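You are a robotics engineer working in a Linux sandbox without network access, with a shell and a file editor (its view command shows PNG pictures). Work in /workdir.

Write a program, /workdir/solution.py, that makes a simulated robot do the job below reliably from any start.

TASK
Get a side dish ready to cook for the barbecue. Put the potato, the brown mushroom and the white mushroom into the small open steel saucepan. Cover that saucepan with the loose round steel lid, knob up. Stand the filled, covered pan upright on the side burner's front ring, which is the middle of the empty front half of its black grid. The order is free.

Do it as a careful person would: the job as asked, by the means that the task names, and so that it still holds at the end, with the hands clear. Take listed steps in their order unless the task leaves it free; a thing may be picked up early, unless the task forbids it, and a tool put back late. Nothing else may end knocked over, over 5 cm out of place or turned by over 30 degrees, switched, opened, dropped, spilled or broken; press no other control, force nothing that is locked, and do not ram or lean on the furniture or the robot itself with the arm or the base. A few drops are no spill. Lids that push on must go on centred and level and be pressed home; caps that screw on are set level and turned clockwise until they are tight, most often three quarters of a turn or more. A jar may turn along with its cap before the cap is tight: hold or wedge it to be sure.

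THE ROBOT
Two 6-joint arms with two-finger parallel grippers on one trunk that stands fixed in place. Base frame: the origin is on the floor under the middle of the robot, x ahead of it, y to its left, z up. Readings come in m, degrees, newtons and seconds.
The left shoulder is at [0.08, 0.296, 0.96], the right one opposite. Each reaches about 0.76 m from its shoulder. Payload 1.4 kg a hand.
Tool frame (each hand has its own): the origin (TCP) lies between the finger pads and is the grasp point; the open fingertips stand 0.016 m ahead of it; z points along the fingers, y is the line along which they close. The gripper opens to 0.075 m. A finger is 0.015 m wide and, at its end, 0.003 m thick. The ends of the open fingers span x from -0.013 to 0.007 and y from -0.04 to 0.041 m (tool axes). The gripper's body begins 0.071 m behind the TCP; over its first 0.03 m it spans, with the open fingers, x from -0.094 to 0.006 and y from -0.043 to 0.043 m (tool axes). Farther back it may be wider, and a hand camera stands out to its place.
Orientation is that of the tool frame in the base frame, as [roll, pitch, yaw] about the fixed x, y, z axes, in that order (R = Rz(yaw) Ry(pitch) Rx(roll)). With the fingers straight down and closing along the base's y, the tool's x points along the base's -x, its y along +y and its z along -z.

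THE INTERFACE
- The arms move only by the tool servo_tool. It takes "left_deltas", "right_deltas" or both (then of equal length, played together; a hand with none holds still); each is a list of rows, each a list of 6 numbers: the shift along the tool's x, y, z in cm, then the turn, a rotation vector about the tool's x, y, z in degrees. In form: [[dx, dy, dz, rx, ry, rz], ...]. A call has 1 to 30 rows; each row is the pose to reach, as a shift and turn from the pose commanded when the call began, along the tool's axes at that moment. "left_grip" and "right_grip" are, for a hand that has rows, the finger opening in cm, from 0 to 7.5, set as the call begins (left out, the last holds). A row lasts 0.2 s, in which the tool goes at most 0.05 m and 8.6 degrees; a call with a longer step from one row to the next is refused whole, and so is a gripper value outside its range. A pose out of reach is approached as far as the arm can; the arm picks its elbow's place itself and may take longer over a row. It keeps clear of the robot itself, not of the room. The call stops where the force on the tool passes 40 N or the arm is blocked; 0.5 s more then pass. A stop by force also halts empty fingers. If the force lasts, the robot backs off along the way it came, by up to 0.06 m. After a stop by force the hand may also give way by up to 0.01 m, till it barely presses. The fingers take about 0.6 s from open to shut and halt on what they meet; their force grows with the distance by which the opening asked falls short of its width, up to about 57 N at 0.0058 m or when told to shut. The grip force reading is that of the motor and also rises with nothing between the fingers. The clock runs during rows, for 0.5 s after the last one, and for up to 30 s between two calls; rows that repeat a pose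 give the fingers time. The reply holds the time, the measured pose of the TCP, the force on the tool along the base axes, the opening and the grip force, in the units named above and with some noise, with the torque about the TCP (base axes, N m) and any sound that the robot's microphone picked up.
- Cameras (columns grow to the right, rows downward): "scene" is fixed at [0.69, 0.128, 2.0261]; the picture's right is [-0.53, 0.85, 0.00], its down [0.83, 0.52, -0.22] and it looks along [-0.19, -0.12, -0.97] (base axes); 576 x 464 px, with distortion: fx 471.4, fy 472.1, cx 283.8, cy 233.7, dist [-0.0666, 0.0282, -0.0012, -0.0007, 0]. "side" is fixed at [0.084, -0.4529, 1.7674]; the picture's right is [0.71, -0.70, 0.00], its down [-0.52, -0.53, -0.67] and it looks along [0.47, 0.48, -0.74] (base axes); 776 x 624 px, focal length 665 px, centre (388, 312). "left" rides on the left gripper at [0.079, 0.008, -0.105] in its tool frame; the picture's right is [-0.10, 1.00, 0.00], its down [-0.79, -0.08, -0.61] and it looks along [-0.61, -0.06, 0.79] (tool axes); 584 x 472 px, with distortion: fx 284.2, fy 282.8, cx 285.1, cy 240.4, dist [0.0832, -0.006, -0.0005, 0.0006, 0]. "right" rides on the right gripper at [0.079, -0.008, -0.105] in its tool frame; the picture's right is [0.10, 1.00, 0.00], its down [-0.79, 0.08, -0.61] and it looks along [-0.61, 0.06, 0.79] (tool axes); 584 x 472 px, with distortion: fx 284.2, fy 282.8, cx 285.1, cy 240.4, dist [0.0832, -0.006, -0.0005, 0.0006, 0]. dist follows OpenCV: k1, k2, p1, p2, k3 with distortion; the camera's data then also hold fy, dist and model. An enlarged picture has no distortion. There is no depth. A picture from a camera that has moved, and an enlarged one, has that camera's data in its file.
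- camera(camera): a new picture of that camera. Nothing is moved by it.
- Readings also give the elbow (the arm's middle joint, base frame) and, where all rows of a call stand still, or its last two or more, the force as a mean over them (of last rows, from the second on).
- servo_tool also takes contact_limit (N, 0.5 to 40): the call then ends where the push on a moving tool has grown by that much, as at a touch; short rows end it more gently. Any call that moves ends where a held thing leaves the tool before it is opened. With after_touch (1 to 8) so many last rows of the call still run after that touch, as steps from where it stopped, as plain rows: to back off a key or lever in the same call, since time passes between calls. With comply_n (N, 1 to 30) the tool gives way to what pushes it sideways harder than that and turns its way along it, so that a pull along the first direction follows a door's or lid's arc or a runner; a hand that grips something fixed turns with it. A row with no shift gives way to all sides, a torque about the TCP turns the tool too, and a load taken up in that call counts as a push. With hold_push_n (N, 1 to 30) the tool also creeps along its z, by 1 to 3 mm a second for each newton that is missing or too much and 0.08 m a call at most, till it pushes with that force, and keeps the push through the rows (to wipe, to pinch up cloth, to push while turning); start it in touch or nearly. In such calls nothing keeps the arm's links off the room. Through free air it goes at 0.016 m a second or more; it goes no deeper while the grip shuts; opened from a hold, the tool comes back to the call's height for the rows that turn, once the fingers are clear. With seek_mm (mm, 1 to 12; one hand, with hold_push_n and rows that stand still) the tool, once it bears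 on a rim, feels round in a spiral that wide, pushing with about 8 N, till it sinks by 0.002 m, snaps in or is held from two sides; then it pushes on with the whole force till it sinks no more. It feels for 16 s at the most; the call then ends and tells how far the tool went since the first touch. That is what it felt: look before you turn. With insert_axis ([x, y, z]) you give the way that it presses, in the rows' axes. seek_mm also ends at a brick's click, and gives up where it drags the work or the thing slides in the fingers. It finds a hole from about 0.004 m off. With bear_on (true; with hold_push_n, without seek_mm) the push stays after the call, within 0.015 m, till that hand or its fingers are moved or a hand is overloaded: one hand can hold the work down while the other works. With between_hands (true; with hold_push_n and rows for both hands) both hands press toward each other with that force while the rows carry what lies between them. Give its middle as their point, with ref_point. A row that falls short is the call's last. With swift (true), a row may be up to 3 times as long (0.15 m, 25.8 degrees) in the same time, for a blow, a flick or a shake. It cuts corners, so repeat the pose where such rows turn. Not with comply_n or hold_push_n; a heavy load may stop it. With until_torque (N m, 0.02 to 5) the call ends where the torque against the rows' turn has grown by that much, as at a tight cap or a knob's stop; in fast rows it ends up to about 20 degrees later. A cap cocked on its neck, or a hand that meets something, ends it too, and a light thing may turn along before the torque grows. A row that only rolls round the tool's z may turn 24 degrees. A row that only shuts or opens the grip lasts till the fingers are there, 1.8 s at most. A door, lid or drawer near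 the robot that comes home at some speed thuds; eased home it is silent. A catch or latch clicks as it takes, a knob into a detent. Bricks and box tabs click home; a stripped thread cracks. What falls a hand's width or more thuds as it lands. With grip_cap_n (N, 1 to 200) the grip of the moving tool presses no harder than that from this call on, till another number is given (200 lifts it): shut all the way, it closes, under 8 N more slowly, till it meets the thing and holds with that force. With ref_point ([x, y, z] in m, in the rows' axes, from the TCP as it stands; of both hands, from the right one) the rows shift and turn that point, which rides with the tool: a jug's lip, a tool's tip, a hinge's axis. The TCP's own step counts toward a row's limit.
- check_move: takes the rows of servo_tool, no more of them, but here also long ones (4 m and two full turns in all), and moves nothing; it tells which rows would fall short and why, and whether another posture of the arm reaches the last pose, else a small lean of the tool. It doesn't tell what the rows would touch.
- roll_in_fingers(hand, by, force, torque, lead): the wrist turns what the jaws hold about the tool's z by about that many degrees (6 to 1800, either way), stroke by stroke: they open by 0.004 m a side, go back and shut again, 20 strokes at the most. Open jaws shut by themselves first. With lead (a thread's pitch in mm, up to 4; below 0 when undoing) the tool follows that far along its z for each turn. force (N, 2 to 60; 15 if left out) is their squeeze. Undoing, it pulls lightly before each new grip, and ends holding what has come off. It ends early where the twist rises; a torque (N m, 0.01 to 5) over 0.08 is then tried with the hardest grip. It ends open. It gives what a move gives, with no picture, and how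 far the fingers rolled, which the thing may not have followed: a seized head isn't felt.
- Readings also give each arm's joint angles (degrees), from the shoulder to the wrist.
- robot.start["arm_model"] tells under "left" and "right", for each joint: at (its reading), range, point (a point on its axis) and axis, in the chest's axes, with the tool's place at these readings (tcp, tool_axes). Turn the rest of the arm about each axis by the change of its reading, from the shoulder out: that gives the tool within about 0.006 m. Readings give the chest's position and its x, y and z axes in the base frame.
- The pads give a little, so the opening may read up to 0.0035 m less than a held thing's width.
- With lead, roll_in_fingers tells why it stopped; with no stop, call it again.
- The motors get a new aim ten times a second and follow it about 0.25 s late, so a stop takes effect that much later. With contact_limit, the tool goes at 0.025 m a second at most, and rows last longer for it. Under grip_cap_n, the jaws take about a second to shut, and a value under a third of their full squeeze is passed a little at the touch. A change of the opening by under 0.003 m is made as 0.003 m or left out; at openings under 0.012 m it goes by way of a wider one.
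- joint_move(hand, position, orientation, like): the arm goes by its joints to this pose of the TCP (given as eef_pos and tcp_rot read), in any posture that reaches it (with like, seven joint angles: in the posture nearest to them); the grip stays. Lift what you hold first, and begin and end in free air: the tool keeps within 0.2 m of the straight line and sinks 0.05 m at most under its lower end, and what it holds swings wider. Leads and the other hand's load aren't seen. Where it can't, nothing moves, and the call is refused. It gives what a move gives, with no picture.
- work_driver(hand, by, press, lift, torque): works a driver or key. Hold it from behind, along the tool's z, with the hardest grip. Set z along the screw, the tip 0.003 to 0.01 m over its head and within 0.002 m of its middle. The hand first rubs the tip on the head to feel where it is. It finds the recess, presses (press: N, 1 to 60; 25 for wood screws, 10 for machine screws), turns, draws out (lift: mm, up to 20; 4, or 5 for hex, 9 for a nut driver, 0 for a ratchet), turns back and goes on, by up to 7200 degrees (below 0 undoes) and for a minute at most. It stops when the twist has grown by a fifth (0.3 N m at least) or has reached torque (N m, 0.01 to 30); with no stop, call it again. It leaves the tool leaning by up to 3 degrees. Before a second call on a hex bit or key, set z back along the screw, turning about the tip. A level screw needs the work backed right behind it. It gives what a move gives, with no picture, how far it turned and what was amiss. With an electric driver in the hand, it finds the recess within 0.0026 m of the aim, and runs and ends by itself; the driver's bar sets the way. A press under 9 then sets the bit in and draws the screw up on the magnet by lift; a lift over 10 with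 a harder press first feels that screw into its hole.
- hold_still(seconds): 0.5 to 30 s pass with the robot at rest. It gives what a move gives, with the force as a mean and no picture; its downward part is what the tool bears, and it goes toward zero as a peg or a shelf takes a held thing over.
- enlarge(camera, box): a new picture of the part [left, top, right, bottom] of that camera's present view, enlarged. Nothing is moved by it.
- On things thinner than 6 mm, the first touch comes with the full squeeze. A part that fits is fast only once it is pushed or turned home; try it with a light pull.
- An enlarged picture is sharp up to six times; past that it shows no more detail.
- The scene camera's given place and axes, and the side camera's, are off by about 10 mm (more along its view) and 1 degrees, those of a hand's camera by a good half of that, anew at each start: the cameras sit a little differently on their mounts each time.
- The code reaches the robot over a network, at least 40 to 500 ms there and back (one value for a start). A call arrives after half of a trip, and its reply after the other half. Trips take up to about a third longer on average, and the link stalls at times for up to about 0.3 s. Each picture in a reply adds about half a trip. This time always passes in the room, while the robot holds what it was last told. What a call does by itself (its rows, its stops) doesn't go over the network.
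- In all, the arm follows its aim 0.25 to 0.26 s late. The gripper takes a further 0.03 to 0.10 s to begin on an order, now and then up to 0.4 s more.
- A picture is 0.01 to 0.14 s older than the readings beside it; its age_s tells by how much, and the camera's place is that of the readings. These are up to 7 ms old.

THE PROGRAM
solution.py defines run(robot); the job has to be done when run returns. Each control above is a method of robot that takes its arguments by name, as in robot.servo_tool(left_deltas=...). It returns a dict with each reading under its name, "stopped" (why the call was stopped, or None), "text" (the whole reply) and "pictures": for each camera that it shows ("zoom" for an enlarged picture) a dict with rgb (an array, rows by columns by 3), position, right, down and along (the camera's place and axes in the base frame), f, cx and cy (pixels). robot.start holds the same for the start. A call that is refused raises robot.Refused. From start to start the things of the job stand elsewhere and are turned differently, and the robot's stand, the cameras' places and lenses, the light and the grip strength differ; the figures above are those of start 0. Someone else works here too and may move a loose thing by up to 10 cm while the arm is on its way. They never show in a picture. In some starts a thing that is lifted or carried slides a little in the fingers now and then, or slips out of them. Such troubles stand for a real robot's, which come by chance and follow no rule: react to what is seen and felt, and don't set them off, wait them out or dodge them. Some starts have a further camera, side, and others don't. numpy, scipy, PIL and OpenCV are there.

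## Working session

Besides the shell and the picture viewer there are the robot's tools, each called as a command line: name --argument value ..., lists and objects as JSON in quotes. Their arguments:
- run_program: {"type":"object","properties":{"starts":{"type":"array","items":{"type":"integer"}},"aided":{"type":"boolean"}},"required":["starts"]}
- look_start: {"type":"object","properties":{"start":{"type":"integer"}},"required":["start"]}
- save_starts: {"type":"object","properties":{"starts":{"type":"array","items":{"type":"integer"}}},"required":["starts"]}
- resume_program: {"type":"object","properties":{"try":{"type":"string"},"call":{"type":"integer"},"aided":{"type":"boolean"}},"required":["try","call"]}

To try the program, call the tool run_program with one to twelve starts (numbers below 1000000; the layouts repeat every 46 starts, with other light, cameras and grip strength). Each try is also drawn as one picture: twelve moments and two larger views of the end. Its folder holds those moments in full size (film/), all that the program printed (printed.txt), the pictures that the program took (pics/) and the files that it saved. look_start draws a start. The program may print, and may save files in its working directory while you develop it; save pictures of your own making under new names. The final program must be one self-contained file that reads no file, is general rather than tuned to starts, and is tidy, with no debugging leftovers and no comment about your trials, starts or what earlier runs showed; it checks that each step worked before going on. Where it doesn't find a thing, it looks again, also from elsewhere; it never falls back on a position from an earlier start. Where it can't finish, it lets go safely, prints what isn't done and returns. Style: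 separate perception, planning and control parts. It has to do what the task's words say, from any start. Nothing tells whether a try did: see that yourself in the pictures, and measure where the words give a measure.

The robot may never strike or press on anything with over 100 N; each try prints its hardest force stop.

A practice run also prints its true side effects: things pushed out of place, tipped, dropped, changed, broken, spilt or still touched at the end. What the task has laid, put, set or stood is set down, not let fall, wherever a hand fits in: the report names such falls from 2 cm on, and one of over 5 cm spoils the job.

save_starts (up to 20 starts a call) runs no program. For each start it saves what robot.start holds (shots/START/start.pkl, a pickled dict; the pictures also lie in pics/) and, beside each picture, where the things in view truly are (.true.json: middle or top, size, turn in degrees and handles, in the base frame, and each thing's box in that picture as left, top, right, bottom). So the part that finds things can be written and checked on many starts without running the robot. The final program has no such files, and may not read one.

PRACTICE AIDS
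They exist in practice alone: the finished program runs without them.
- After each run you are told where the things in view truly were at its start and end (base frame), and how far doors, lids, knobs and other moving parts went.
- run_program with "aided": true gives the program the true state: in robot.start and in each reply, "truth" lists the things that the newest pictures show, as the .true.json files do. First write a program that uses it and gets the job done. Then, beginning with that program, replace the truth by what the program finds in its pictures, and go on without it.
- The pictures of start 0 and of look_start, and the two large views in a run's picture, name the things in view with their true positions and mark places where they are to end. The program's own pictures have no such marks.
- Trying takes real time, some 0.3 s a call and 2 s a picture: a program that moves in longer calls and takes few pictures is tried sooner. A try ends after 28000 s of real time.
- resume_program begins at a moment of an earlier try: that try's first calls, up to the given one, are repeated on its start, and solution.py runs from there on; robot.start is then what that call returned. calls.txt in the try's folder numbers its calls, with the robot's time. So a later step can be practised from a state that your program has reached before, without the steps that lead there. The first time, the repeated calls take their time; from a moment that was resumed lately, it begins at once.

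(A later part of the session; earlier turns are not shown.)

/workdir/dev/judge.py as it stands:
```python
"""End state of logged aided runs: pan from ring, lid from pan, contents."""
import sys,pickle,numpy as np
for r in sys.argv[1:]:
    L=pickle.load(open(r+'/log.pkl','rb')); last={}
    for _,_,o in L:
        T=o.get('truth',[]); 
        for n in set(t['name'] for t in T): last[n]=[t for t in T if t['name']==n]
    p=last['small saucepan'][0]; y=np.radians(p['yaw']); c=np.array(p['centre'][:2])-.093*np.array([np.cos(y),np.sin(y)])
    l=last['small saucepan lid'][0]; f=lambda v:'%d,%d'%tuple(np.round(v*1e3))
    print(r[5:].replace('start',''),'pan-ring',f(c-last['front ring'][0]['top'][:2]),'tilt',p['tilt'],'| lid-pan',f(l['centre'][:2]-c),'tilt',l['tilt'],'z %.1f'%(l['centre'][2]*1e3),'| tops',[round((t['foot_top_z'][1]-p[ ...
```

run_program --starts '[6,100,144,74,61,138,141,142,143,145,147,148]' --aided true

```text
start 6: the program ran to its end; ended at 584 s after 268 calls; force stops 0; side effects: none; picture: runs/074_start6/film.png
truly, at the start (base frame, m): mushroom middle [0.453, 0.082, 0.942], turned -45.0 degrees; small saucepan middle [0.406, -0.049, 0.986], turned -167.0 degrees; mushroom middle [0.531, 0.1, 0.942], turned -45.0 degrees; potato middle [0.612, -0.161, 0.946], turned -120.0 degrees; small saucepan lid middle [0.68, -0.33, 0.939], turned 132.0 degrees; front ring top [0.493, 0.333, 0.948], turned -77.0 degrees; side burner igniter button middle [0.319, 0.318, 0.828], slid to -0.0 (shut 0.0, open 0.005); front ring knob middle [0.292, 0.375, 0.761], turned to 0.0 degrees (shut 0.0, open 180.0); rear ring knob middle [0.32, 0.254, 0.766], turned to 0.0 degrees (shut 0.0, open 180.0); pan support middle [0.661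, 0.382, 0.911], turned -77.0 degrees
truly, at the end (base frame, m): mushroom middle [0.448, 0.333, 0.973], turned 104.0 degrees; small saucepan middle [0.481, 0.246, 1.014], turned -94.0 degrees; mushroom middle [0.483, 0.297, 0.972], turned 17.0 degrees; potato middle [0.498, 0.35, 0.978], turned -47.0 degrees; small saucepan lid middle [0.489, 0.336, 1.054], turned 167.0 degrees; front ring top [0.493, 0.333, 0.948], turned -77.0 degrees; rear ring knob middle [0.32, 0.254, 0.766], turned to 0.0 degrees (shut 0.0, open 180.0); front ring knob middle [0.292, 0.375, 0.761], turned to 0.0 degrees (shut 0.0, open 180.0); pan support middle [0.661, 0.382, 0.911], turned -77.0 degrees
truly, parts that move: side burner igniter button slides from 0 (shut) to 5 (open) mm: -0 at the start, -0 to -0 on the way, -0 at the end; front ring knob turns from 0 (shut) to 180 (open) degrees: 0 at the start, 0 to 0 on the way, 0 at the end; rear ring knob turns from 0 (shut) to 180 (open) degrees: 0 at the start, 0 to 0 on the way, 0 at the end; side burner drip tray slides from 0 (shut) to 360 (open) mm: 0 at the start, 0 to 0 on the way, 0 at the end
16 PLAN r P PotatoIntoPan 1
56 PLAN l W MushroomIntoPan 6
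97 PLAN r B MushroomIntoPan 7
141 PLAN l S OnRing 4
181 PLAN r L ForOtherHand 0
226 PLAN l L OnPan 0
268 Done: the filled and covered saucepan stands on the front ring.
cpu 255 clock 582.7 calls 269

start 100: the program ran to its end; ended at 608 s after 301 calls; force stops 0; side effects: none; picture: runs/074_start100/film.png
truly, at the start (base frame, m): mushroom middle [0.524, 0.011, 0.942], turned -45.0 degrees; small saucepan middle [0.477, -0.12, 0.986], turned -167.0 degrees; mushroom middle [0.602, 0.029, 0.942], turned -45.0 degrees; potato middle [0.592, -0.24, 0.946], turned -45.0 degrees; small saucepan lid middle [0.745, -0.331, 0.939], turned -67.0 degrees; front ring top [0.563, 0.262, 0.948], turned -77.0 degrees; side burner igniter button middle [0.39, 0.247, 0.828], slid to -0.0 (shut 0.0, open 0.005); front ring knob middle [0.362, 0.304, 0.761], turned to 0.0 degrees (shut 0.0, open 180.0); rear ring knob middle [0.39, 0.183, 0.766], turned to 0.0 degrees (shut 0.0, open 180.0); side burner drip tray middle [0.568, 0.273, 0.65], slid to 0.0 (shut 0.0, open 0.36); right igniter button middle [0.168, 0.668, 0.822], slid to -0.0 (shut 0.0, open 0.005); pan support middle [0.732, 0.311, 0.911], turned -77.0 degrees
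truly, at the end (base frame, m): mushroom middle [0.605, 0.272, 0.975], turned 93.0 degrees; small saucepan middle [0.566, 0.17, 1.014], turned -90.0 degrees; mushroom middle [0.569, 0.221, 0.972], turned 89.0 degrees; potato middle [0.543, 0.277, 0.978], turned 54.0 degrees; small saucepan lid middle [0.564, 0.26, 1.054], turned -16.0 degrees; front ring top [0.563, 0.262, 0.948], turned -77.0 degrees; side burner igniter button middle [0.39, 0.247, 0.828], slid to -0.0 (shut 0.0, open 0.005); front ring knob middle [0.362, 0.304, 0.761], turned to 0.0 degrees (shut 0.0, open 180.0); rear ring knob middle [0.39, 0.183, 0.766], turned to 0.0 degrees (shut 0.0, open 180.0)
truly, parts that move: side burner igniter button slides from 0 (shut) to 5 (open) mm: -0 at the start, -0 to -0 on the way, -0 at the end; front ring knob turns from 0 (shut) to 180 (open) degrees: 0 at the start, 0 to 0 on the way, 0 at the end; rear ring knob turns from 0 (shut) to 180 (open) degrees: 0 at the start, 0 to 0 on the way, 0 at the end; side burner drip tray slides from 0 (shut) to 360 (open) mm: 0 at the start, 0 to 0 on the way, 0 at the end; right igniter button slides from 0 (shut) to 5 (open) mm: -0 at the start, -0 to -0 on the way, -0 at the end
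12 PLAN r P PotatoIntoPan 4
58 PLAN r B MushroomIntoPan 7
109 PLAN r W MushroomIntoPan 10
161 PLAN l S OnRing 4
205 PLAN r L ForOtherHand 2
256 PLAN l L OnPan 3
301 Done: the filled and covered saucepan stands on the front ring.
cpu 262 clock 607.6 calls 302

start 144: the program ran to its end; ended at 612 s after 304 calls; force stops 0; side effects: none; picture: runs/074_start144/film.png
truly, at the start (base frame, m): mushroom middle [0.453, 0.082, 0.942], turned -45.0 degrees; small saucepan middle [0.406, -0.049, 0.986], turned -167.0 degrees; mushroom middle [0.531, 0.1, 0.942], turned -45.0 degrees; potato middle [0.612, -0.161, 0.946], turned -120.0 degrees; small saucepan lid middle [0.68, -0.33, 0.939], turned 132.0 degrees; front ring top [0.493, 0.333, 0.948], turned -77.0 degrees; side burner igniter button middle [0.319, 0.318, 0.828], slid to -0.0 (shut 0.0, open 0.005); front ring knob middle [0.292, 0.375, 0.761], turned to 0.0 degrees (shut 0.0, open 180.0); rear ring knob middle [0.32, 0.254, 0.766], turned to 0.0 degrees (shut 0.0, open 180.0); pan support middle [0.661, 0.382, 0.911], turned -77.0 degrees
truly, at the end (base frame, m): mushroom middle [0.456, 0.316, 0.972], turned 12.0 degrees; small saucepan middle [0.481, 0.246, 1.014], turned -96.0 degrees; mushroom middle [0.507, 0.3, 0.972], turned -1.0 degrees; potato middle [0.497, 0.358, 0.978], turned -37.0 degrees; small saucepan lid middle [0.491, 0.336, 1.054], turned -179.0 degrees; front ring top [0.493, 0.333, 0.948], turned -77.0 degrees; rear ring knob middle [0.32, 0.254, 0.766], turned to 0.0 degrees (shut 0.0, open 180.0); front ring knob middle [0.292, 0.375, 0.761], turned to 0.0 degrees (shut 0.0, open 180.0); pan support middle [0.661, 0.382, 0.911], turned -77.0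 degrees
truly, parts that move: side burner igniter button slides from 0 (shut) to 5 (open) mm: -0 at the start, -0 to -0 on the way, -0 at the end; front ring knob turns from 0 (shut) to 180 (open) degrees: 0 at the start, 0 to 0 on the way, 0 at the end; rear ring knob turns from 0 (shut) to 180 (open) degrees: 0 at the start, 0 to 0 on the way, 0 at the end; side burner drip tray slides from 0 (shut) to 360 (open) mm: 0 at the start, 0 to 0 on the way, 0 at the end
11 PLAN r P PotatoIntoPan 1
49 PLAN r B MushroomIntoPan 5
102 PLAN l W MushroomIntoPan 8
126 STOP stopped in row 1 (left hand): the held thing left the tool; the commanded pose is now the measured one
150 PLAN l S OnRing 4
187 PLAN r L ForOtherHand 0
232 PLAN l L OnPan 0
254 STOP stopped in row 11 (left hand): the held thing left the tool; the commanded pose is now the measured one
255 Trouble: the left arm was stopped.
261 PLAN l L OnPan 0
304 Done: the filled and covered saucepan stands on the front ring.
cpu 258 clock 611.1 calls 305

start 74: the program ran to its end; ended at 546 s after 277 calls; force stops 0; side effects: none; picture: runs/074_start74/film.png
truly, at the start (base frame, m): mushroom middle [0.453, 0.082, 0.942], turned -45.0 degrees; small saucepan middle [0.406, -0.049, 0.986], turned -167.0 degrees; mushroom middle [0.531, 0.1, 0.942], turned -45.0 degrees; potato middle [0.521, -0.169, 0.946], turned -45.0 degrees; small saucepan lid middle [0.624, -0.3, 0.939], turned 141.0 degrees; front ring top [0.493, 0.333, 0.948], turned -77.0 degrees; side burner igniter button middle [0.319, 0.318, 0.828], slid to -0.0 (shut 0.0, open 0.005); front ring knob middle [0.292, 0.375, 0.761], turned to 0.0 degrees (shut 0.0, open 180.0); rear ring knob middle [0.32, 0.254, 0.766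], turned to 0.0 degrees (shut 0.0, open 180.0); right igniter button middle [0.098, 0.738, 0.822], slid to -0.0 (shut 0.0, open 0.005); pan support middle [0.661, 0.382, 0.911], turned -77.0 degrees
truly, at the end (base frame, m): mushroom middle [0.515, 0.304, 0.972], turned -40.0 degrees; small saucepan middle [0.404, 0.313, 1.014], turned -166.0 degrees; mushroom middle [0.467, 0.304, 0.976], turned 78.0 degrees; potato middle [0.504, 0.355, 0.978], turned -9.0 degrees; small saucepan lid middle [0.492, 0.337, 1.054], turned 139.0 degrees; front ring top [0.493, 0.333, 0.948], turned -77.0 degrees; rear ring knob middle [0.32, 0.254, 0.766], turned to 0.0 degrees (shut 0.0, open 180.0); front ring knob middle [0.292, 0.375, 0.761], turned to 0.0 degrees (shut 0.0, open 180.0); pan support middle [0.661, 0.382, 0.911], turned -77.0 degrees
truly, parts that move: side burner igniter button slides from 0 (shut) to 5 (open) mm: -0 at the start, -0 to -0 on the way, -0 at the end; front ring knob turns from 0 (shut) to 180 (open) degrees: 0 at the start, 0 to 0 on the way, 0 at the end; rear ring knob turns from 0 (shut) to 180 (open) degrees: 0 at the start, 0 to 0 on the way, 0 at the end; right igniter button slides from 0 (shut) to 5 (open) mm: -0 at the start, -0 to -0 on the way, -0 at the end; side burner drip tray slides from 0 (shut) to 360 (open) mm: 0 at the start, 0 to 0 on the way, 0 at the end
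11 PLAN r P PotatoIntoPan 2
49 PLAN l B MushroomIntoPan 3
68 STOP stopped in row 1 (left hand): the held thing left the tool; the commanded pose is now the measured one
98 PLAN l W MushroomIntoPan 7
146 PLAN l S OnRing 1
186 PLAN r L ForOtherHand 0
237 PLAN l L OnPan 0
277 Done: the filled and covered saucepan stands on the front ring.
cpu 216 clock 545.5 calls 278

start 61: the program ran to its end; ended at 569 s after 279 calls; force stops 0; side effects: none; picture: runs/074_start61/film.png
truly, at the start (base frame, m): mushroom middle [0.488, 0.047, 0.942], turned -45.0 degrees; small saucepan middle [0.441, -0.084, 0.986], turned -167.0 degrees; mushroom middle [0.566, 0.065, 0.942], turned -45.0 degrees; potato middle [0.606, -0.243, 0.946], turned -145.0 degrees; small saucepan lid middle [0.66, -0.44, 0.939], turned -148.0 degrees; front ring top [0.528, 0.297, 0.948], turned -77.0 degrees; side burner igniter button middle [0.355, 0.283, 0.828], slid to -0.0 (shut 0.0, open 0.005); rear ring knob middle [0.355, 0.219, 0.766], turned to 0.0 degrees (shut 0.0, open 180.0); front ring knob middle [0.327, 0.34, 0.761], turned to 0.0 degrees (shut 0.0, open 180.0); side burner drip tray middle [0.533, 0.309, 0.65], slid to 0.0 (shut 0.0, open 0.36); pan support middle [0.696, 0.346, 0.911], turned -77.0 degrees
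truly, at the end (base frame, m): mushroom middle [0.556, 0.274, 0.972], turned -23.0 degrees; small saucepan middle [0.445, 0.26, 1.014], turned -154.0 degrees; mushroom middle [0.499, 0.27, 0.985], turned 16.0 degrees; potato middle [0.528, 0.32, 0.978], turned -167.0 degrees; small saucepan lid middle [0.524, 0.3, 1.054], turned -149.0 degrees; front ring top [0.528, 0.297, 0.948], turned -77.0 degrees; front ring knob middle [0.327, 0.34, 0.761], turned to 0.0 degrees (shut 0.0, open 180.0); rear ring knob middle [0.355, 0.219, 0.766], turned to 0.0 degrees (shut 0.0, open 180.0)
truly, parts that move: side burner igniter button slides from 0 (shut) to 5 (open) mm: -0 at the start, -0 to -0 on the way, -0 at the end; rear ring knob turns from 0 (shut) to 180 (open) degrees: 0 at the start, 0 to 0 on the way, 0 at the end; front ring knob turns from 0 (shut) to 180 (open) degrees: 0 at the start, 0 to 0 on the way, 0 at the end; side burner drip tray slides from 0 (shut) to 360 (open) mm: 0 at the start, 0 to 0 on the way, 0 at the end
12 PLAN r P PotatoIntoPan 2
49 PLAN l B MushroomIntoPan 3
94 PLAN r W MushroomIntoPan 9
147 PLAN l S OnRing 4
188 PLAN r L ForOtherHand 0
230 PLAN l L OnPan 0
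279 Done: the filled and covered saucepan stands on the front ring.
cpu 212 clock 567.9 calls 280

start 138: the program ran to its end; ended at 617 s after 268 calls; force stops 0; side effects: none; picture: runs/074_start138/film.png
truly, at the start (base frame, m): mushroom middle [0.488, 0.047, 0.942], turned -45.0 degrees; small saucepan middle [0.441, -0.084, 0.986], turned -167.0 degrees; mushroom middle [0.566, 0.065, 0.942], turned -45.0 degrees; potato middle [0.557, -0.204, 0.946], turned -45.0 degrees; small saucepan lid middle [0.663, -0.38, 0.939], turned -9.0 degrees; front ring top [0.528, 0.297, 0.948], turned -77.0 degrees; side burner igniter button middle [0.355, 0.283, 0.828], slid to -0.0 (shut 0.0, open 0.005); rear ring knob middle [0.355, 0.219, 0.766], turned to 0.0 degrees (shut 0.0, open 180.0); front ring knob middle [0.327, 0.34, 0.761], turned to 0.0 degrees (shut 0.0, open 180.0); side burner drip tray middle [0.533, 0.309, 0.65], slid to 0.0 (shut 0.0, open 0.36); pan support middle [0.696, 0.346, 0.911], turned -77.0 degrees
truly, at the end (base frame, m): mushroom middle [0.561, 0.306, 0.972], turned 14.0 degrees; small saucepan middle [0.519, 0.208, 1.014], turned -93.0 degrees; mushroom middle [0.532, 0.261, 0.972], turned 32.0 degrees; potato middle [0.51, 0.317, 0.978], turned 61.0 degrees; small saucepan lid middle [0.523, 0.298, 1.054], turned 13.0 degrees; front ring top [0.528, 0.297, 0.948], turned -77.0 degrees; front ring knob middle [0.327, 0.34, 0.761], turned to 0.0 degrees (shut 0.0, open 180.0); rear ring knob middle [0.355, 0.219, 0.766], turned to 0.0 degrees (shut 0.0, open 180.0); pan support middle [0.696, 0.346, 0.911], turned -77.0 degrees
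truly, parts that move: side burner igniter button slides from 0 (shut) to 5 (open) mm: -0 at the start, -0 to -0 on the way, -0 at the end; rear ring knob turns from 0 (shut) to 180 (open) degrees: 0 at the start, 0 to 0 on the way, 0 at the end; front ring knob turns from 0 (shut) to 180 (open) degrees: 0 at the start, 0 to 0 on the way, 0 at the end; side burner drip tray slides from 0 (shut) to 360 (open) mm: 0 at the start, 0 to 0 on the way, 0 at the end
12 PLAN r P PotatoIntoPan 1
54 PLAN l B MushroomIntoPan 3
102 PLAN l W MushroomIntoPan 9
145 PLAN l S OnRing 4
182 PLAN r L ForOtherHand 0
228 PLAN l L OnPan 0
268 Done: the filled and covered saucepan stands on the front ring.
cpu 210 clock 615.5 calls 269

start 141: the program ran to its end; ended at 774 s after 371 calls; force stops 0; side effects: none; picture: runs/074_start141/film.png
truly, at the start (base frame, m): mushroom middle [0.559, 0.118, 0.942], turned -45.0 degrees; small saucepan middle [0.512, -0.013, 0.986], turned -167.0 degrees; mushroom middle [0.637, 0.136, 0.942], turned -45.0 degrees; potato middle [0.627, -0.134, 0.946], turned -45.0 degrees; small saucepan lid middle [0.769, -0.256, 0.939], turned 180.0 degrees; front ring top [0.599, 0.368, 0.948], turned -77.0 degrees; side burner igniter button middle [0.425, 0.353, 0.828], slid to -0.0 (shut 0.0, open 0.005); rear ring knob middle [0.426, 0.289, 0.766], turned to 0.0 degrees (shut 0.0, open 180.0); front ring knob middle [0.398, 0.41, 0.761], turned to 0.0 degrees (shut 0.0, open 180.0); side burner drip tray middle [0.604, 0.379, 0.65], slid to 0.0 (shut 0.0, open 0.36)
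truly, at the end (base frame, m): mushroom middle [0.634, 0.359, 0.972], turned -59.0 degrees; small saucepan middle [0.507, 0.353, 1.014], turned -168.0 degrees; mushroom middle [0.583, 0.334, 0.973], turned -5.0 degrees; potato middle [0.594, 0.391, 0.978], turned 36.0 degrees; small saucepan lid middle [0.595, 0.37, 1.054], turned -160.0 degrees; front ring top [0.599, 0.368, 0.948], turned -77.0 degrees; side burner igniter button middle [0.425, 0.353, 0.828], slid to -0.0 (shut 0.0, open 0.005); rear ring knob middle [0.426, 0.289, 0.766], turned to 0.0 degrees (shut 0.0, open 180.0); front ring knob middle [0.398, 0.41, 0.761], turned to 0.0 degrees (shut 0.0, open 180.0)
truly, parts that move: side burner igniter button slides from 0 (shut) to 5 (open) mm: -0 at the start, -0 to -0 on the way, -0 at the end; rear ring knob turns from 0 (shut) to 180 (open) degrees: 0 at the start, 0 to 0 on the way, 0 at the end; front ring knob turns from 0 (shut) to 180 (open) degrees: 0 at the start, 0 to 0 on the way, 0 at the end; side burner drip tray slides from 0 (shut) to 360 (open) mm: 0 at the start, 0 to 0 on the way, 0 at the end
12 PLAN r P PotatoIntoPan 18
57 PLAN r P PotatoIntoPan 7
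104 PLAN l B MushroomIntoPan 5
148 PLAN l W MushroomIntoPan 11
205 PLAN l S OnRing 1
246 PLAN r L ForOtherHand 21
246 SLIDE -7,71,90,-24 1.1
269 PLAN r L ForOtherHand 2
296 Trouble: the right hand has met something.
318 REACH  1.1029]
right hand out of reach, approached as far as the arm can: row 1 (row 1: the arm is stretched; short by 0.0 m and 3.0 degrees)
right joints a
325 PLAN l L OnPan 0
371 Done: the filled and covered saucepan stands on the front ring.
cpu 328 clock 772.8 calls 372

start 142: the program ran to its end; ended at 549 s after 270 calls; force stops 0; side effects: none; picture: runs/074_start142/film.png
truly, at the start (base frame, m): mushroom middle [0.488, 0.118, 0.942], turned -45.0 degrees; small saucepan middle [0.441, -0.013, 0.986], turned -167.0 degrees; mushroom middle [0.566, 0.136, 0.942], turned -45.0 degrees; potato middle [0.581, -0.171, 0.946], turned 55.0 degrees; small saucepan lid middle [0.679, -0.29, 0.939], turned 111.0 degrees; front ring top [0.528, 0.368, 0.948], turned -77.0 degrees; side burner igniter button middle [0.355, 0.353, 0.828], slid to -0.0 (shut 0.0, open 0.005); rear ring knob middle [0.355, 0.289, 0.766], turned to 0.0 degrees (shut 0.0, open 180.0); front ring knob middle [0.327, 0.41, 0.761], turned to 0.0 degrees (shut 0.0, open 180.0); side burner drip tray middle [0.533, 0.379, 0.65], slid to 0.0 (shut 0.0, open 0.36); pan support middle [0.696, 0.417, 0.911], turned -77.0 degrees
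truly, at the end (base frame, m): mushroom middle [0.564, 0.345, 0.972], turned -54.0 degrees; small saucepan middle [0.44, 0.346, 1.014], turned -166.0 degrees; mushroom middle [0.52, 0.33, 0.973], turned -30.0 degrees; potato middle [0.527, 0.39, 0.978], turned 36.0 degrees; small saucepan lid middle [0.527, 0.367, 1.054], turned 129.0 degrees; front ring top [0.528, 0.368, 0.948], turned -77.0 degrees; side burner igniter button middle [0.355, 0.353, 0.828], slid to -0.0 (shut 0.0, open 0.005); rear ring knob middle [0.355, 0.289, 0.766], turned to 0.0 degrees (shut 0.0, open 180.0); front ring knob middle [0.327, 0.41, 0.761], turned to 0.0 degrees (shut 0.0, open 180.0)
truly, parts that move: side burner igniter button slides from 0 (shut) to 5 (open) mm: -0 at the start, -0 to -0 on the way, -0 at the end; rear ring knob turns from 0 (shut) to 180 (open) degrees: 0 at the start, 0 to 0 on the way, 0 at the end; front ring knob turns from 0 (shut) to 180 (open) degrees: 0 at the start, 0 to 0 on the way, 0 at the end; side burner drip tray slides from 0 (shut) to 360 (open) mm: 0 at the start, 0 to 0 on the way, 0 at the end
12 PLAN r P PotatoIntoPan 1
50 PLAN l B MushroomIntoPan 4
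96 PLAN l W MushroomIntoPan 11
143 PLAN l S OnRing 0
183 PLAN r L ForOtherHand 1
228 PLAN l L OnPan 0
270 Done: the filled and covered saucepan stands on the front ring.
cpu 207 clock 547.9 calls 271

start 143: the program ran to its end; ended at 560 s after 278 calls; force stops 0; side effects: none; picture: runs/074_start143/film.png
truly, at the start (base frame, m): mushroom middle [0.524, 0.153, 0.942], turned -45.0 degrees; small saucepan middle [0.477, 0.022, 0.986], turned -167.0 degrees; mushroom middle [0.602, 0.171, 0.942], turned -45.0 degrees; potato middle [0.613, -0.139, 0.946], turned 143.0 degrees; small saucepan lid middle [0.703, -0.253, 0.939], turned -49.0 degrees; front ring top [0.563, 0.403, 0.948], turned -77.0 degrees; rear ring knob middle [0.39, 0.325, 0.766], turned to 0.0 degrees (shut 0.0, open 180.0); front ring knob middle [0.362, 0.446, 0.761], turned to 0.0 degrees (shut 0.0, open 180.0); side burner drip tray middle [0.568, 0.415, 0.65], slid to 0.0 (shut 0.0, open 0.36)
truly, at the end (base frame, m): mushroom middle [0.525, 0.396, 0.974], turned -33.0 degrees; small saucepan middle [0.476, 0.383, 1.014], turned -166.0 degrees; mushroom middle [0.558, 0.441, 0.972], turned -31.0 degrees; potato middle [0.588, 0.398, 0.978], turned -125.0 degrees; small saucepan lid middle [0.563, 0.404, 1.054], turned -48.0 degrees; front ring top [0.563, 0.403, 0.948], turned -77.0 degrees; side burner igniter button middle [0.39, 0.389, 0.828], slid to -0.0 (shut 0.0, open 0.005); rear ring knob middle [0.39, 0.325, 0.766], turned to 0.0 degrees (shut 0.0, open 180.0); front ring knob middle [0.362, 0.446, 0.761], turned to 0.0 degrees (shut 0.0, open 180.0)
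truly, parts that move: rear ring knob turns from 0 (shut) to 180 (open) degrees: 0 at the start, 0 to 0 on the way, 0 at the end; front ring knob turns from 0 (shut) to 180 (open) degrees: 0 at the start, 0 to 0 on the way, 0 at the end; side burner drip tray slides from 0 (shut) to 360 (open) mm: 0 at the start, 0 to 0 on the way, 0 at the end; side burner igniter button slides from 0 (shut) to 5 (open) mm: -0 at the start, -0 to -0 on the way, -0 at the end
12 PLAN r P PotatoIntoPan 6
49 PLAN l W MushroomIntoPan 9
90 PLAN r B MushroomIntoPan 14
141 PLAN l S OnRing 0
183 PLAN r L ForOtherHand 1
230 PLAN l L OnPan 0
278 Done: the filled and covered saucepan stands on the front ring.
cpu 249 clock 559.3 calls 279

start 145: the program ran to its end; ended at 668 s after 351 calls; force stops 0; side effects: none; picture: runs/074_start145/film.png
truly, at the start (base frame, m): mushroom middle [0.453, 0.082, 0.942], turned -45.0 degrees; small saucepan middle [0.406, -0.049, 0.986], turned -167.0 degrees; mushroom middle [0.531, 0.1, 0.942], turned -45.0 degrees; potato middle [0.521, -0.169, 0.946], turned -45.0 degrees; small saucepan lid middle [0.672, -0.32, 0.939], turned -179.0 degrees; front ring top [0.493, 0.333, 0.948], turned -77.0 degrees; side burner igniter button middle [0.319, 0.318, 0.828], slid to -0.0 (shut 0.0, open 0.005); front ring knob middle [0.292, 0.375, 0.761], turned to 0.0 degrees (shut 0.0, open 180.0); rear ring knob middle [0.32, 0.254, 0.766], turned to 0.0 degrees (shut 0.0, open 180.0); right igniter button middle [0.098, 0.738, 0.822], slid to -0.0 (shut 0.0, open 0.005); pan support middle [0.661, 0.382, 0.911], turned -77.0 degrees
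truly, at the end (base frame, m): mushroom middle [0.5, 0.302, 0.972], turned -49.0 degrees; small saucepan middle [0.405, 0.306, 1.014], turned -160.0 degrees; mushroom middle [0.457, 0.318, 0.975], turned -151.0 degrees; potato middle [0.503, 0.355, 0.978], turned -25.0 degrees; small saucepan lid middle [0.49, 0.336, 1.054], turned -130.0 degrees; front ring top [0.493, 0.333, 0.948], turned -77.0 degrees; rear ring knob middle [0.32, 0.254, 0.766], turned to 0.0 degrees (shut 0.0, open 180.0); front ring knob middle [0.292, 0.375, 0.761], turned to 0.0 degrees (shut 0.0, open 180.0); pan support middle [0.661, 0.382, 0.911], turned -77.0 degrees
truly, parts that move: side burner igniter button slides from 0 (shut) to 5 (open) mm: -0 at the start, -0 to -0 on the way, -0 at the end; front ring knob turns from 0 (shut) to 180 (open) degrees: 0 at the start, 0 to 0 on the way, 0 at the end; rear ring knob turns from 0 (shut) to 180 (open) degrees: 0 at the start, 0 to 0 on the way, 0 at the end; right igniter button slides from 0 (shut) to 5 (open) mm: -0 at the start, -0 to -0 on the way, -0 at the end
11 PLAN r P PotatoIntoPan 1
48 PLAN l B MushroomIntoPan 3
92 PLAN r W MushroomIntoPan 7
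161 Trouble: the fingers did not close on the white mushroom.
169 PLAN r W MushroomIntoPan 6
193 REACH  1.1459]
right hand out of reach, approached as far as the arm can: row 1 (row 1: the arm can't take that pose from this posture; short by 0.0 m and 3
225 PLAN l S OnRing 4
266 PLAN r L ForOtherHand 0
307 PLAN l L OnPan 0
351 Done: the filled and covered saucepan stands on the front ring.
cpu 248 clock 667.6 calls 352

start 147: the program ran to its end; ended at 678 s after 303 calls; force stops 0; side effects: none; picture: runs/074_start147/film.png
truly, at the start (base frame, m): mushroom middle [0.453, 0.082, 0.942], turned -45.0 degrees; small saucepan middle [0.406, -0.049, 0.986], turned -167.0 degrees; mushroom middle [0.531, 0.1, 0.942], turned -45.0 degrees; potato middle [0.627, -0.144, 0.946], turned -17.0 degrees; small saucepan lid middle [0.669, -0.369, 0.939], turned -166.0 degrees; front ring top [0.493, 0.333, 0.948], turned -77.0 degrees; side burner igniter button middle [0.319, 0.318, 0.828], slid to -0.0 (shut 0.0, open 0.005); front ring knob middle [0.292, 0.375, 0.761], turned to 0.0 degrees (shut 0.0, open 180.0); rear ring knob middle [0.32, 0.254, 0.766], turned to 0.0 degrees (shut 0.0, open 180.0); pan support middle [0.661, 0.382, 0.911], turned -77.0 degrees
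truly, at the end (base frame, m): mushroom middle [0.512, 0.373, 0.973], turned 139.0 degrees; small saucepan middle [0.404, 0.318, 1.014], turned -168.0 degrees; mushroom middle [0.456, 0.33, 0.973], turned 10.0 degrees; potato middle [0.516, 0.318, 0.978], turned 50.0 degrees; small saucepan lid middle [0.495, 0.336, 1.054], turned -140.0 degrees; front ring top [0.493, 0.333, 0.948], turned -77.0 degrees; side burner igniter button middle [0.319, 0.318, 0.828], slid to -0.0 (shut 0.0, open 0.005); rear ring knob middle [0.32, 0.254, 0.766], turned to 0.0 degrees (shut 0.0, open 180.0); front ring knob middle [0.292, 0.375, 0.761], turned to 0.0 degrees (shut 0.0, open 180.0); pan support middle [0.661, 0.382, 0.911], turned -77.0 degrees
truly, parts that move: side burner igniter button slides from 0 (shut) to 5 (open) mm: -0 at the start, -0 to -0 on the way, -0 at the end; front ring knob turns from 0 (shut) to 180 (open) degrees: 0 at the start, 0 to 0 on the way, 0 at the end; rear ring knob turns from 0 (shut) to 180 (open) degrees: 0 at the start, 0 to 0 on the way, 0 at the end; side burner drip tray slides from 0 (shut) to 360 (open) mm: 0 at the start, 0 to 0 on the way, 0 at the end
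11 PLAN r P PotatoIntoPan 4
50 PLAN r B MushroomIntoPan 4
101 PLAN r W MushroomIntoPan 8
168 PLAN l S OnRing 0
209 PLAN r L ForOtherHand 0
259 PLAN l L OnPan 0
303 Done: the filled and covered saucepan stands on the front ring.
cpu 220 clock 676.7 calls 304

start 148: the program ran to its end; ended at 574 s after 285 calls; force stops 0; side effects: none; picture: runs/074_start148/film.png
truly, at the start (base frame, m): mushroom middle [0.524, 0.082, 0.942], turned -45.0 degrees; small saucepan middle [0.477, -0.049, 0.986], turned -167.0 degrees; mushroom middle [0.602, 0.1, 0.942], turned -45.0 degrees; potato middle [0.592, -0.169, 0.946], turned -45.0 degrees; small saucepan lid middle [0.707, -0.358, 0.939], turned 149.0 degrees; front ring top [0.563, 0.333, 0.948], turned -77.0 degrees; side burner igniter button middle [0.39, 0.318, 0.828], slid to -0.0 (shut 0.0, open 0.005); rear ring knob middle [0.39, 0.254, 0.766], turned to 0.0 degrees (shut 0.0, open 180.0); front ring knob middle [0.362, 0.375, 0.761], turned to 0.0 degrees (shut 0.0, open 180.0); side burner drip tray middle [0.568, 0.344, 0.65], slid to 0.0 (shut 0.0, open 0.36); pan support middle [0.732, 0.382, 0.911], turned -77.0 degrees
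truly, at the end (base frame, m): mushroom middle [0.546, 0.298, 0.975], turned -66.0 degrees; small saucepan middle [0.475, 0.313, 1.014], turned -167.0 degrees; mushroom middle [0.597, 0.314, 0.973], turned -84.0 degrees; potato middle [0.567, 0.358, 0.978], turned 23.0 degrees; small saucepan lid middle [0.565, 0.334, 1.054], turned 151.0 degrees; front ring top [0.563, 0.333, 0.948], turned -77.0 degrees; side burner igniter button middle [0.39, 0.318, 0.828], slid to -0.0 (shut 0.0, open 0.005); rear ring knob middle [0.39, 0.254, 0.766], turned to 0.0 degrees (shut 0.0, open 180.0); front ring knob middle [0.362, 0.375, 0.761], turned to 0.0 degrees (shut 0.0, open 180.0)
truly, parts that move: side burner igniter button slides from 0 (shut) to 5 (open) mm: -0 at the start, -0 to -0 on the way, -0 at the end; rear ring knob turns from 0 (shut) to 180 (open) degrees: 0 at the start, 0 to 0 on the way, 0 at the end; front ring knob turns from 0 (shut) to 180 (open) degrees: 0 at the start, 0 to 0 on the way, 0 at the end; side burner drip tray slides from 0 (shut) to 360 (open) mm: 0 at the start, 0 to 0 on the way, 0 at the end
12 PLAN r P PotatoIntoPan 2
57 PLAN l B MushroomIntoPan 6
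105 PLAN l W MushroomIntoPan 6
153 PLAN l S OnRing 0
191 PLAN r L ForOtherHand 1
242 PLAN l L OnPan 0
285 Done: the filled and covered saucepan stands on the front ring.
cpu 245 clock 573.2 calls 286
```

```bash
cd /workdir; cp dev/sol.py dev/sol_v074.py; python3 dev/judge.py runs/074_*; python3 dev/lids.py runs/074_*; for r in runs/074_*; do echo -n "$r "; grep LETGO $r/dbg.txt | awk '{printf "%s%s ",$3,$5}'; echo; done
```

```text
074_100 pan-ring 3,1 tilt 0 | lid-pan -2,-3 tilt 0 z 1054.0 | tops [57, 65, 66]
074_138 pan-ring -4,4 tilt 0 | lid-pan -1,-3 tilt 0 z 1054.0 | tops [57, 64, 66]
074_141 pan-ring -1,4 tilt 0 | lid-pan -3,-2 tilt 0 z 1054.0 | tops [57, 57, 65]
074_142 pan-ring 2,0 tilt 0 | lid-pan -3,-1 tilt 0 z 1054.0 | tops [57, 61, 65]
074_143 pan-ring 3,2 tilt 0 | lid-pan -3,-1 tilt 0 z 1054.0 | tops [57, 60, 65]
074_144 pan-ring -2,5 tilt 0 | lid-pan 0,-2 tilt 0 z 1054.0 | tops [57, 65, 62]
074_145 pan-ring -1,5 tilt 0 | lid-pan -2,-2 tilt 0 z 1054.0 | tops [57, 64, 66]
074_147 pan-ring 2,4 tilt 0 | lid-pan 0,-1 tilt 0 z 1054.0 | tops [57, 66, 63]
074_148 pan-ring 3,1 tilt 0 | lid-pan -1,0 tilt 0 z 1054.0 | tops [57, 61, 66]
074_6 pan-ring -6,6 tilt 0 | lid-pan 2,-3 tilt 0 z 1054.0 | tops [57, 65, 61]
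074_61 pan-ring 1,4 tilt 0 | lid-pan -5,-1 tilt 0 z 1054.0 | tops [57, 65, 78]
074_74 pan-ring 1,2 tilt 0 | lid-pan -2,2 tilt 0 z 1054.0 | tops [57, 64, 65]
074_100 224 r ForOth ['-5,56,8', '-3,8'] [-7  1  9] [-7  0  8] w 27.7>27.7 tilt max 6 last 1
074_100 275 l OnPan ['6,57,20', '0,7'] [-5  0  9] [-1  2  5] w 28.5>28.5 tilt max 11 last 0
074_138 198 r ForOth ['2,53,0', '-3,1'] [-4  0  1] [-3 -1  0] w 26.7>26.7 tilt max 4 last 2
074_138 241 l OnPan ['19,53,0', '-3,1'] [-1  0  0] [-1  0  0] w 27.1>27.1 tilt max 3 last 0
074_141 283 r ForOth ['4,53,0', '-3,2'] [-2  0  1] [-2  0  1] w 27.0>27.0 tilt max 6 last 0
074_141 344 l OnPan ['-7,52,0', '-3,1'] [-2  0  1] [-1  1  0] w 27.0>27.0 tilt max 4 last 0
074_142 200 r ForOth ['15,52,0', '-3,1'] [-2  0  0] [-2  0  0] w 26.7>26.7 tilt max 5 last 0
074_142 244 l OnPan ['-24,53,0', '-3,1'] [-1  0  1] [ 1  1 -1] w 27.0>27.0 tilt max 4 last 0
074_143 198 r ForOth ['11,53,0', '-3,1'] [-3  0  1] [-3  0  0] w 26.8>26.8 tilt max 1 last 0
074_143 247 l OnPan ['-10,52,0', '-3,1'] [-2  0  2] [0 2 1] w 26.8>26.8 tilt max 3 last 0
074_144 203 r ForOth ['-7,52,0', '-3,2'] [-2  0  0] [-1  0  1] w 26.6>26.4 tilt max 2 last 0
074_144 252 l OnPan ['39,53,0', '-3,1'] [-4  0 -1] [-4  0 -1] w 26.9>0.0 tilt max 0 last 0
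074_144 276 l OnPan ['-13,52,0', '-3,1'] [2 0 0] [7 0 3] w 26.5>26.4 tilt max 3 last 0
074_145 280 r ForOth ['-41,52,0', '-3,1'] [-4  0  2] [-4  0  2] w 26.6>26.6 tilt max 2 last 1
074_145 323 l OnPan ['-20,53,0', '-3,1'] [-2 -1  1] [ 0  2 -2] w 26.6>26.2 tilt max 5 last 0
074_147 227 r ForOth ['-23,52,0', '-3,1'] [-4  0  1] [-4  0  1] w 26.8>26.8 tilt max 2 last 0
074_147 274 l OnPan ['-44,52,0', '-3,1'] [-3  0  1] [-3  0  1] w 26.8>26.8 tilt max 1 last 0
074_148 206 r ForOth ['-1,52,0', '-3,1'] [-3  0  2] [-3  0  2] w 27.2>27.2 tilt max 2 last 0
074_148 256 l OnPan ['-29,52,0', '-3,1'] [-2  0  0] [-2  0  0] w 26.6>26.6 tilt max 3 last 0
074_6 198 r ForOth ['-31,52,0', '-3,1'] [-4  0  0] [0 0 2] w 26.4>26.4 tilt max 2 last 0
074_6 241 l OnPan ['9,52,0', '-3,1'] [-3  0  1] [-3  0  1] w 26.7>26.7 tilt max 4 last 0
074_61 203 r ForOth ['12,52,0', '-3,1'] [-3  0  2] [-4  1  3] w 26.6>26.6 tilt max 3 last 0
074_61 248 l OnPan ['-22,53,0', '-3,1'] [-1  0  0] [-1  1  0] w 26.4>26.4 tilt max 3 last 0
074_74 202 r ForOth ['-9,52,0', '-3,1'] [-2  0  0] [-2  1  0] w 26.9>26.9 tilt max 3 last 0
074_74 251 l OnPan ['-46,52,0', '-3,1'] [-3  0  2] [-1  1 -2] w 26.9>26.9 tilt max 4 last 0
runs/074_start100 P2 B9 W13 S-5 L1 L0 
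runs/074_start138 P7 B5 W20 S3 L-1 L0 
runs/074_start141 P1 P18 B7 W28 S1 L-0 L1 
runs/074_start142 P5 B3 W9 S-3 L-1 L-1 
runs/074_start143 P16 W10 B20 S-2 L2 L-1 
runs/074_start144 P3 B7 W10 S-2 L1 L129 L1 
runs/074_start145 P5 B3 W6 S-2 L-0 L-1 
runs/074_start147 P6 B5 W18 S-6 L3 L2 
runs/074_start148 P2 B14 W11 S-2 L2 L1 
runs/074_start6 P4 W8 B9 S1 L1 L0 
runs/074_start61 P8 B6 W11 S-1 L-0 L1 
runs/074_start74 P5 B-4 W15 S2 L4 L1 
```

```bash
cd /workdir && echo 144; awk '$1>=108 && $1<=132' runs/074_start144/dbg.txt | grep -v -E "replan|way |cand"; echo 74;  awk '$1>=60 && $1<=76' runs/074_start74/dbg.txt | grep -v -E "replan|way |cand"; echo 145; awk '$1>=92 && $1<=200' runs/074_start145/dbg.txt | grep -v -E "replan|way |cand" | cut -c1-150
```

```text
144
108   settle 3,-4,-1,-1,0,0 -> 0,-1,1,0,0,0
109   look l S70/32(0,-2,0) W60/48(0,-2,-1) 
110   look s G73/34(0,0,0) S89/78(0,0,0) W95/22(0,0,0) 
112   settle -3,1,-1,1,1,0 -> 0,2,0,0,0,0
113   look l S72/21(2,1,-2) W58/48(2,0,-2) 
114   settle 0,1,-1,0,0,0 -> 0,1,-1,0,0,0
115   look l S79/11(1,0,0) W85/48(1,0,0) 
115   settle 1,1,-1,0,0,0 -> 1,1,-1,0,0,0
116   fingers (np.float64(0.0559),) -> 0.056
117   fingers (np.float64(0.0514),) -> 0.051
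118   fingers (0.048799999999999996,) -> 0.0481
119   fingers (0.054599999999999996,) -> 0.0551
120   fingers (0.0501,) -> 0.0501
121   fingers (0.0479,) -> 0.0473
124   fingers (0.0538,) -> 0.0533
125   fingers (0.049300000000000004,) -> 0.0493
126 STOP stopped in row 1 (left hand): the held thing left the tool; the commanded pose is now the measured one
127   fingers (0.047099999999999996,) -> 0.0467
130   look l S81/11(0,0,0) W88/26(0,0,1) 
132   look l S73/45(-3,-2,3) W89/27(0,0,0) 
74
60   look l S54/44(0,0,0) B69/48(0,0,0) W81/48(0,0,0) 
61   settle -1,0,0,0,0,0 -> -1,0,0,0,0,0
62   look l S60/12(0,-1,1) B71/48(0,-1,1) W74/48(0,-1,1) 
62   settle -1,0,1,0,0,0 -> -1,0,1,0,0,0
63   fingers (np.float64(0.0559),) -> 0.056
64   fingers (np.float64(0.0514),) -> 0.0511
65   fingers (0.0489,) -> 0.0483
66   fingers (0.0548,) -> 0.0553
67   fingers (0.050300000000000004,) -> 0.05
68 STOP stopped in row 1 (left hand): the held thing left the tool; the commanded pose is now the measured one
69   fingers (0.0478,) -> 0.0476
72   look l S63/19(0,0,0) B51/26(0,0,0) W70/48(0,0,0) WEAK B
72   look l S63/19(1,1,0) W70/48(0,1,0) 
72   look l B51/26(0,0,0) WEAK B
72   look l B51/26(0,0,0) 
74   look l S83/59(0,0,0) B35/25(0,0,0) WEAK B
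74   look l S83/59(-3,3,4) 
74   look l B39/25(0,0,0) WEAK B
74   look l B35/25(0,0,0) 
75   look s G86/8(0,0,0) S92/33(0,0,0) W94/48(0,0,0) 
145
92   look s S82/95(-1,-1,0) W98/48(0,0,0) 
92 SURVEY est  pan 479,-28,920 y-166 | L 178,-289,0 | P 10,16,29 | B 7,-39,46 | W 34,129,26 | ring -3,362,28
92 SURVEY true pan 497,-28,920 y-167 | M 1,-37,24 top64 t45 | M 34,128,22 top44 t0 | P 11,13,30 top57 t0 | L 175,-292,19 top39 t0 | ring -4,361,28
92 PLAN r W MushroomIntoPan 7
92   row -3,50,6 0,7 [ 0.7   0.16  0.05 -0.04 -0.01  0.03 -5.87  0.03  0.62  0.01  0.31]
93   fingers (np.float64(0.07139999999999999),) -> 0.0701
96   look r S79/53(0,4,-2) W65/48(-2,4,-3) 
97   look s G65/45(0,0,0) S85/35(0,0,0) W97/48(0,0,0) 
99   settle 2,-2,-5,0,0,0 -> 1,1,0,0,0,0
100   look r S78/17(1,-3,0) W73/48(2,-4,-1) 
101   look s G64/44(0,0,0) S90/42(0,0,0) W97/48(0,0,0) 
102   settle 0,1,-1,0,0,0 -> 0,1,-1,0,0,0
103   look r S74/14(1,0,0) W84/48(1,0,0) 
107   settle 1,-2,-4,-1,1,1 -> -2,-3,1,0,0,0
108   look r S71/12(2,0,1) W80/48(2,0,2) 
111   settle 1,-3,3,0,0,0 -> 0,0,-1,0,0,0
112   fingers (np.float64(0.0559),) -> 0.0557
113   fingers (np.float64(0.0514),) -> 0.0518
114   fingers (0.0496,) -> 0.049
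115   fingers (0.0555,) -> 0.056
116   fingers (0.051000000000000004,) -> 0.0509
117   fingers (0.0487,) -> 0.048
118   fingers (0.0545,) -> 0.055
119   fingers (0.05,) -> 0.0499
120   fingers (0.0477,) -> 0.047
121   fingers (0.0535,) -> 0.0538
122   fingers (0.049,) -> 0.049
123   fingers (0.0468,) -> 0.0458
124   fingers (0.0523,) -> 0.0518
125   fingers (0.0478,) -> 0.0477
126   fingers (0.0455,) -> 0.0448
127   fingers (0.0513,) -> 0.0509
128   fingers (0.0468,) -> 0.0467
129   fingers (0.0445,) -> 0.0438
130   fingers (0.0503,) -> 0.0499
131   fingers (0.0458,) -> 0.0458
132   fingers (0.0436,) -> 0.0429
133   fingers (0.0494,) -> 0.0499
134   fingers (0.0449,) -> 0.0448
135   fingers (0.0426,) -> 0.0419
136   fingers (0.0484,) -> 0.0486
137   fingers (0.0439,) -> 0.0438
138   fingers (0.0416,) -> 0.0406
139   fingers (0.047099999999999996,) -> 0.0467
140   fingers (0.0426,) -> 0.0429
141   fingers (0.0407,) -> 0.0397
142   fingers (0.0462,) -> 0.0458
143   fingers (0.0417,) -> 0.0419
144   fingers (0.0397,) -> 0.0387
145   fingers (0.0452,) -> 0.0448
146   fingers (0.0407,) -> 0.0406
147   fingers (0.0384,) -> 0.0378
148   fingers (0.0443,) -> 0.0438
149   fingers (0.0398,) -> 0.0397
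150   fingers (0.0375,) -> 0.0368
151   fingers (0.0433,) -> 0.0429
152   fingers (0.0388,) -> 0.0387
153   fingers (0.0365,) -> 0.0358
154   fingers (0.0423,) -> 0.0419
155   fingers (0.0378,) -> 0.0378
156   fingers (0.0356,) -> 0.0349
157   fingers (0.0414,) -> 0.0419
158   fingers (0.0369,) -> 0.0368
159   fingers (0.0346,) -> 0.0339
161 Trouble: the fingers did not close on the white mushroom.
161 RECOVER
163   fingers (np.float64(0.07139999999999999),) -> 0.0717
168   look s G86/160(0,0,0) S47/104(0,0,0) L73/85(0,0,0) W0/48(0,0,0) WEAK SW
168   look s G86/160(0,0,0) L73/85(0,0,0) 
168   look s S80/104(6,-13,0) 
168   look s W22/48(0,0,0) WEAK W
168   look s W0/48(0,0,0) WEAK W
168   look s G86/160(0,0,0) S80/104(0,0,0) L73/85(0,0,0) W93/48(0,0,0) 
169   look s S79/98(-1,0,0) W97/48(1,0,0) 
169 SURVEY est  pan 485,-41,920 y-171 | L 172,-275,0 | P 12,16,29 | B 4,-39,46 | W -38,155,26 | ring -8,376,28
169 SURVEY true pan 502,-43,920 y-172 | M -1,-35,24 top64 t45 | M -39,156,21 top49 t168 | P 13,15,30 top57 t0 | L 170,-277,19 top39 t0 | ring -9,376,2
169 PLAN r W MushroomIntoPan 6
169   row 12,42,3 0,5 [ 0.54 -0.45  0.42 -0.04 -0.    0.03 -6.28 -0.03  0.48  0.    0.23]
170   fingers (np.float64(0.07139999999999999),) -> 0.0717
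172   look r S85/49(0,4,-1) 
173   look s G68/41(0,0,0) S83/43(0,0,0) W98/48(0,0,0) 
176   settle 0,2,-5,0,0,0 -> 0,0,0,0,0,0
177   look r S56/24(0,0,0) W48/48(0,0,0) WEAK W
177   look r S78/22(-1,1,0) 
177   look r W64/48(-2,-2,-9) 
178   look s G69/41(0,0,0) S79/52(0,0,0) W97/44(-1,-1,0) 
180   settle 2,-2,3,0,0,0 -> 0,-1,1,0,0,0
181   look r S69/15(3,-2,6) W61/48(2,-3,0) 
185   settle 1,-1,-4,0,0,0 -> 0,-1,-3,0,0,0
186   look r S69/16(1,-1,0) W64/48(2,-1,-1) 
189   settle 2,-2,-4,0,0,0 -> 1,-2,-4,-1,0,0
190   fingers (np.float64(0.0559),) -> 0.0557
191   fingers (np.float64(0.0514),) -> 0.0518
192   fingers (0.0496,) -> 0.049
193 REACH  1.1459]
194   fingers (0.0555,) -> 0.056
195   fingers (0.051000000000000004,) -> 0.0509
196   fingers (0.0487,) -> 0.048
197   fingers (0.0545,) -> 0.055
198   fingers (0.05,) -> 0.0499
199   fingers (0.0477,) -> 0.0474
```

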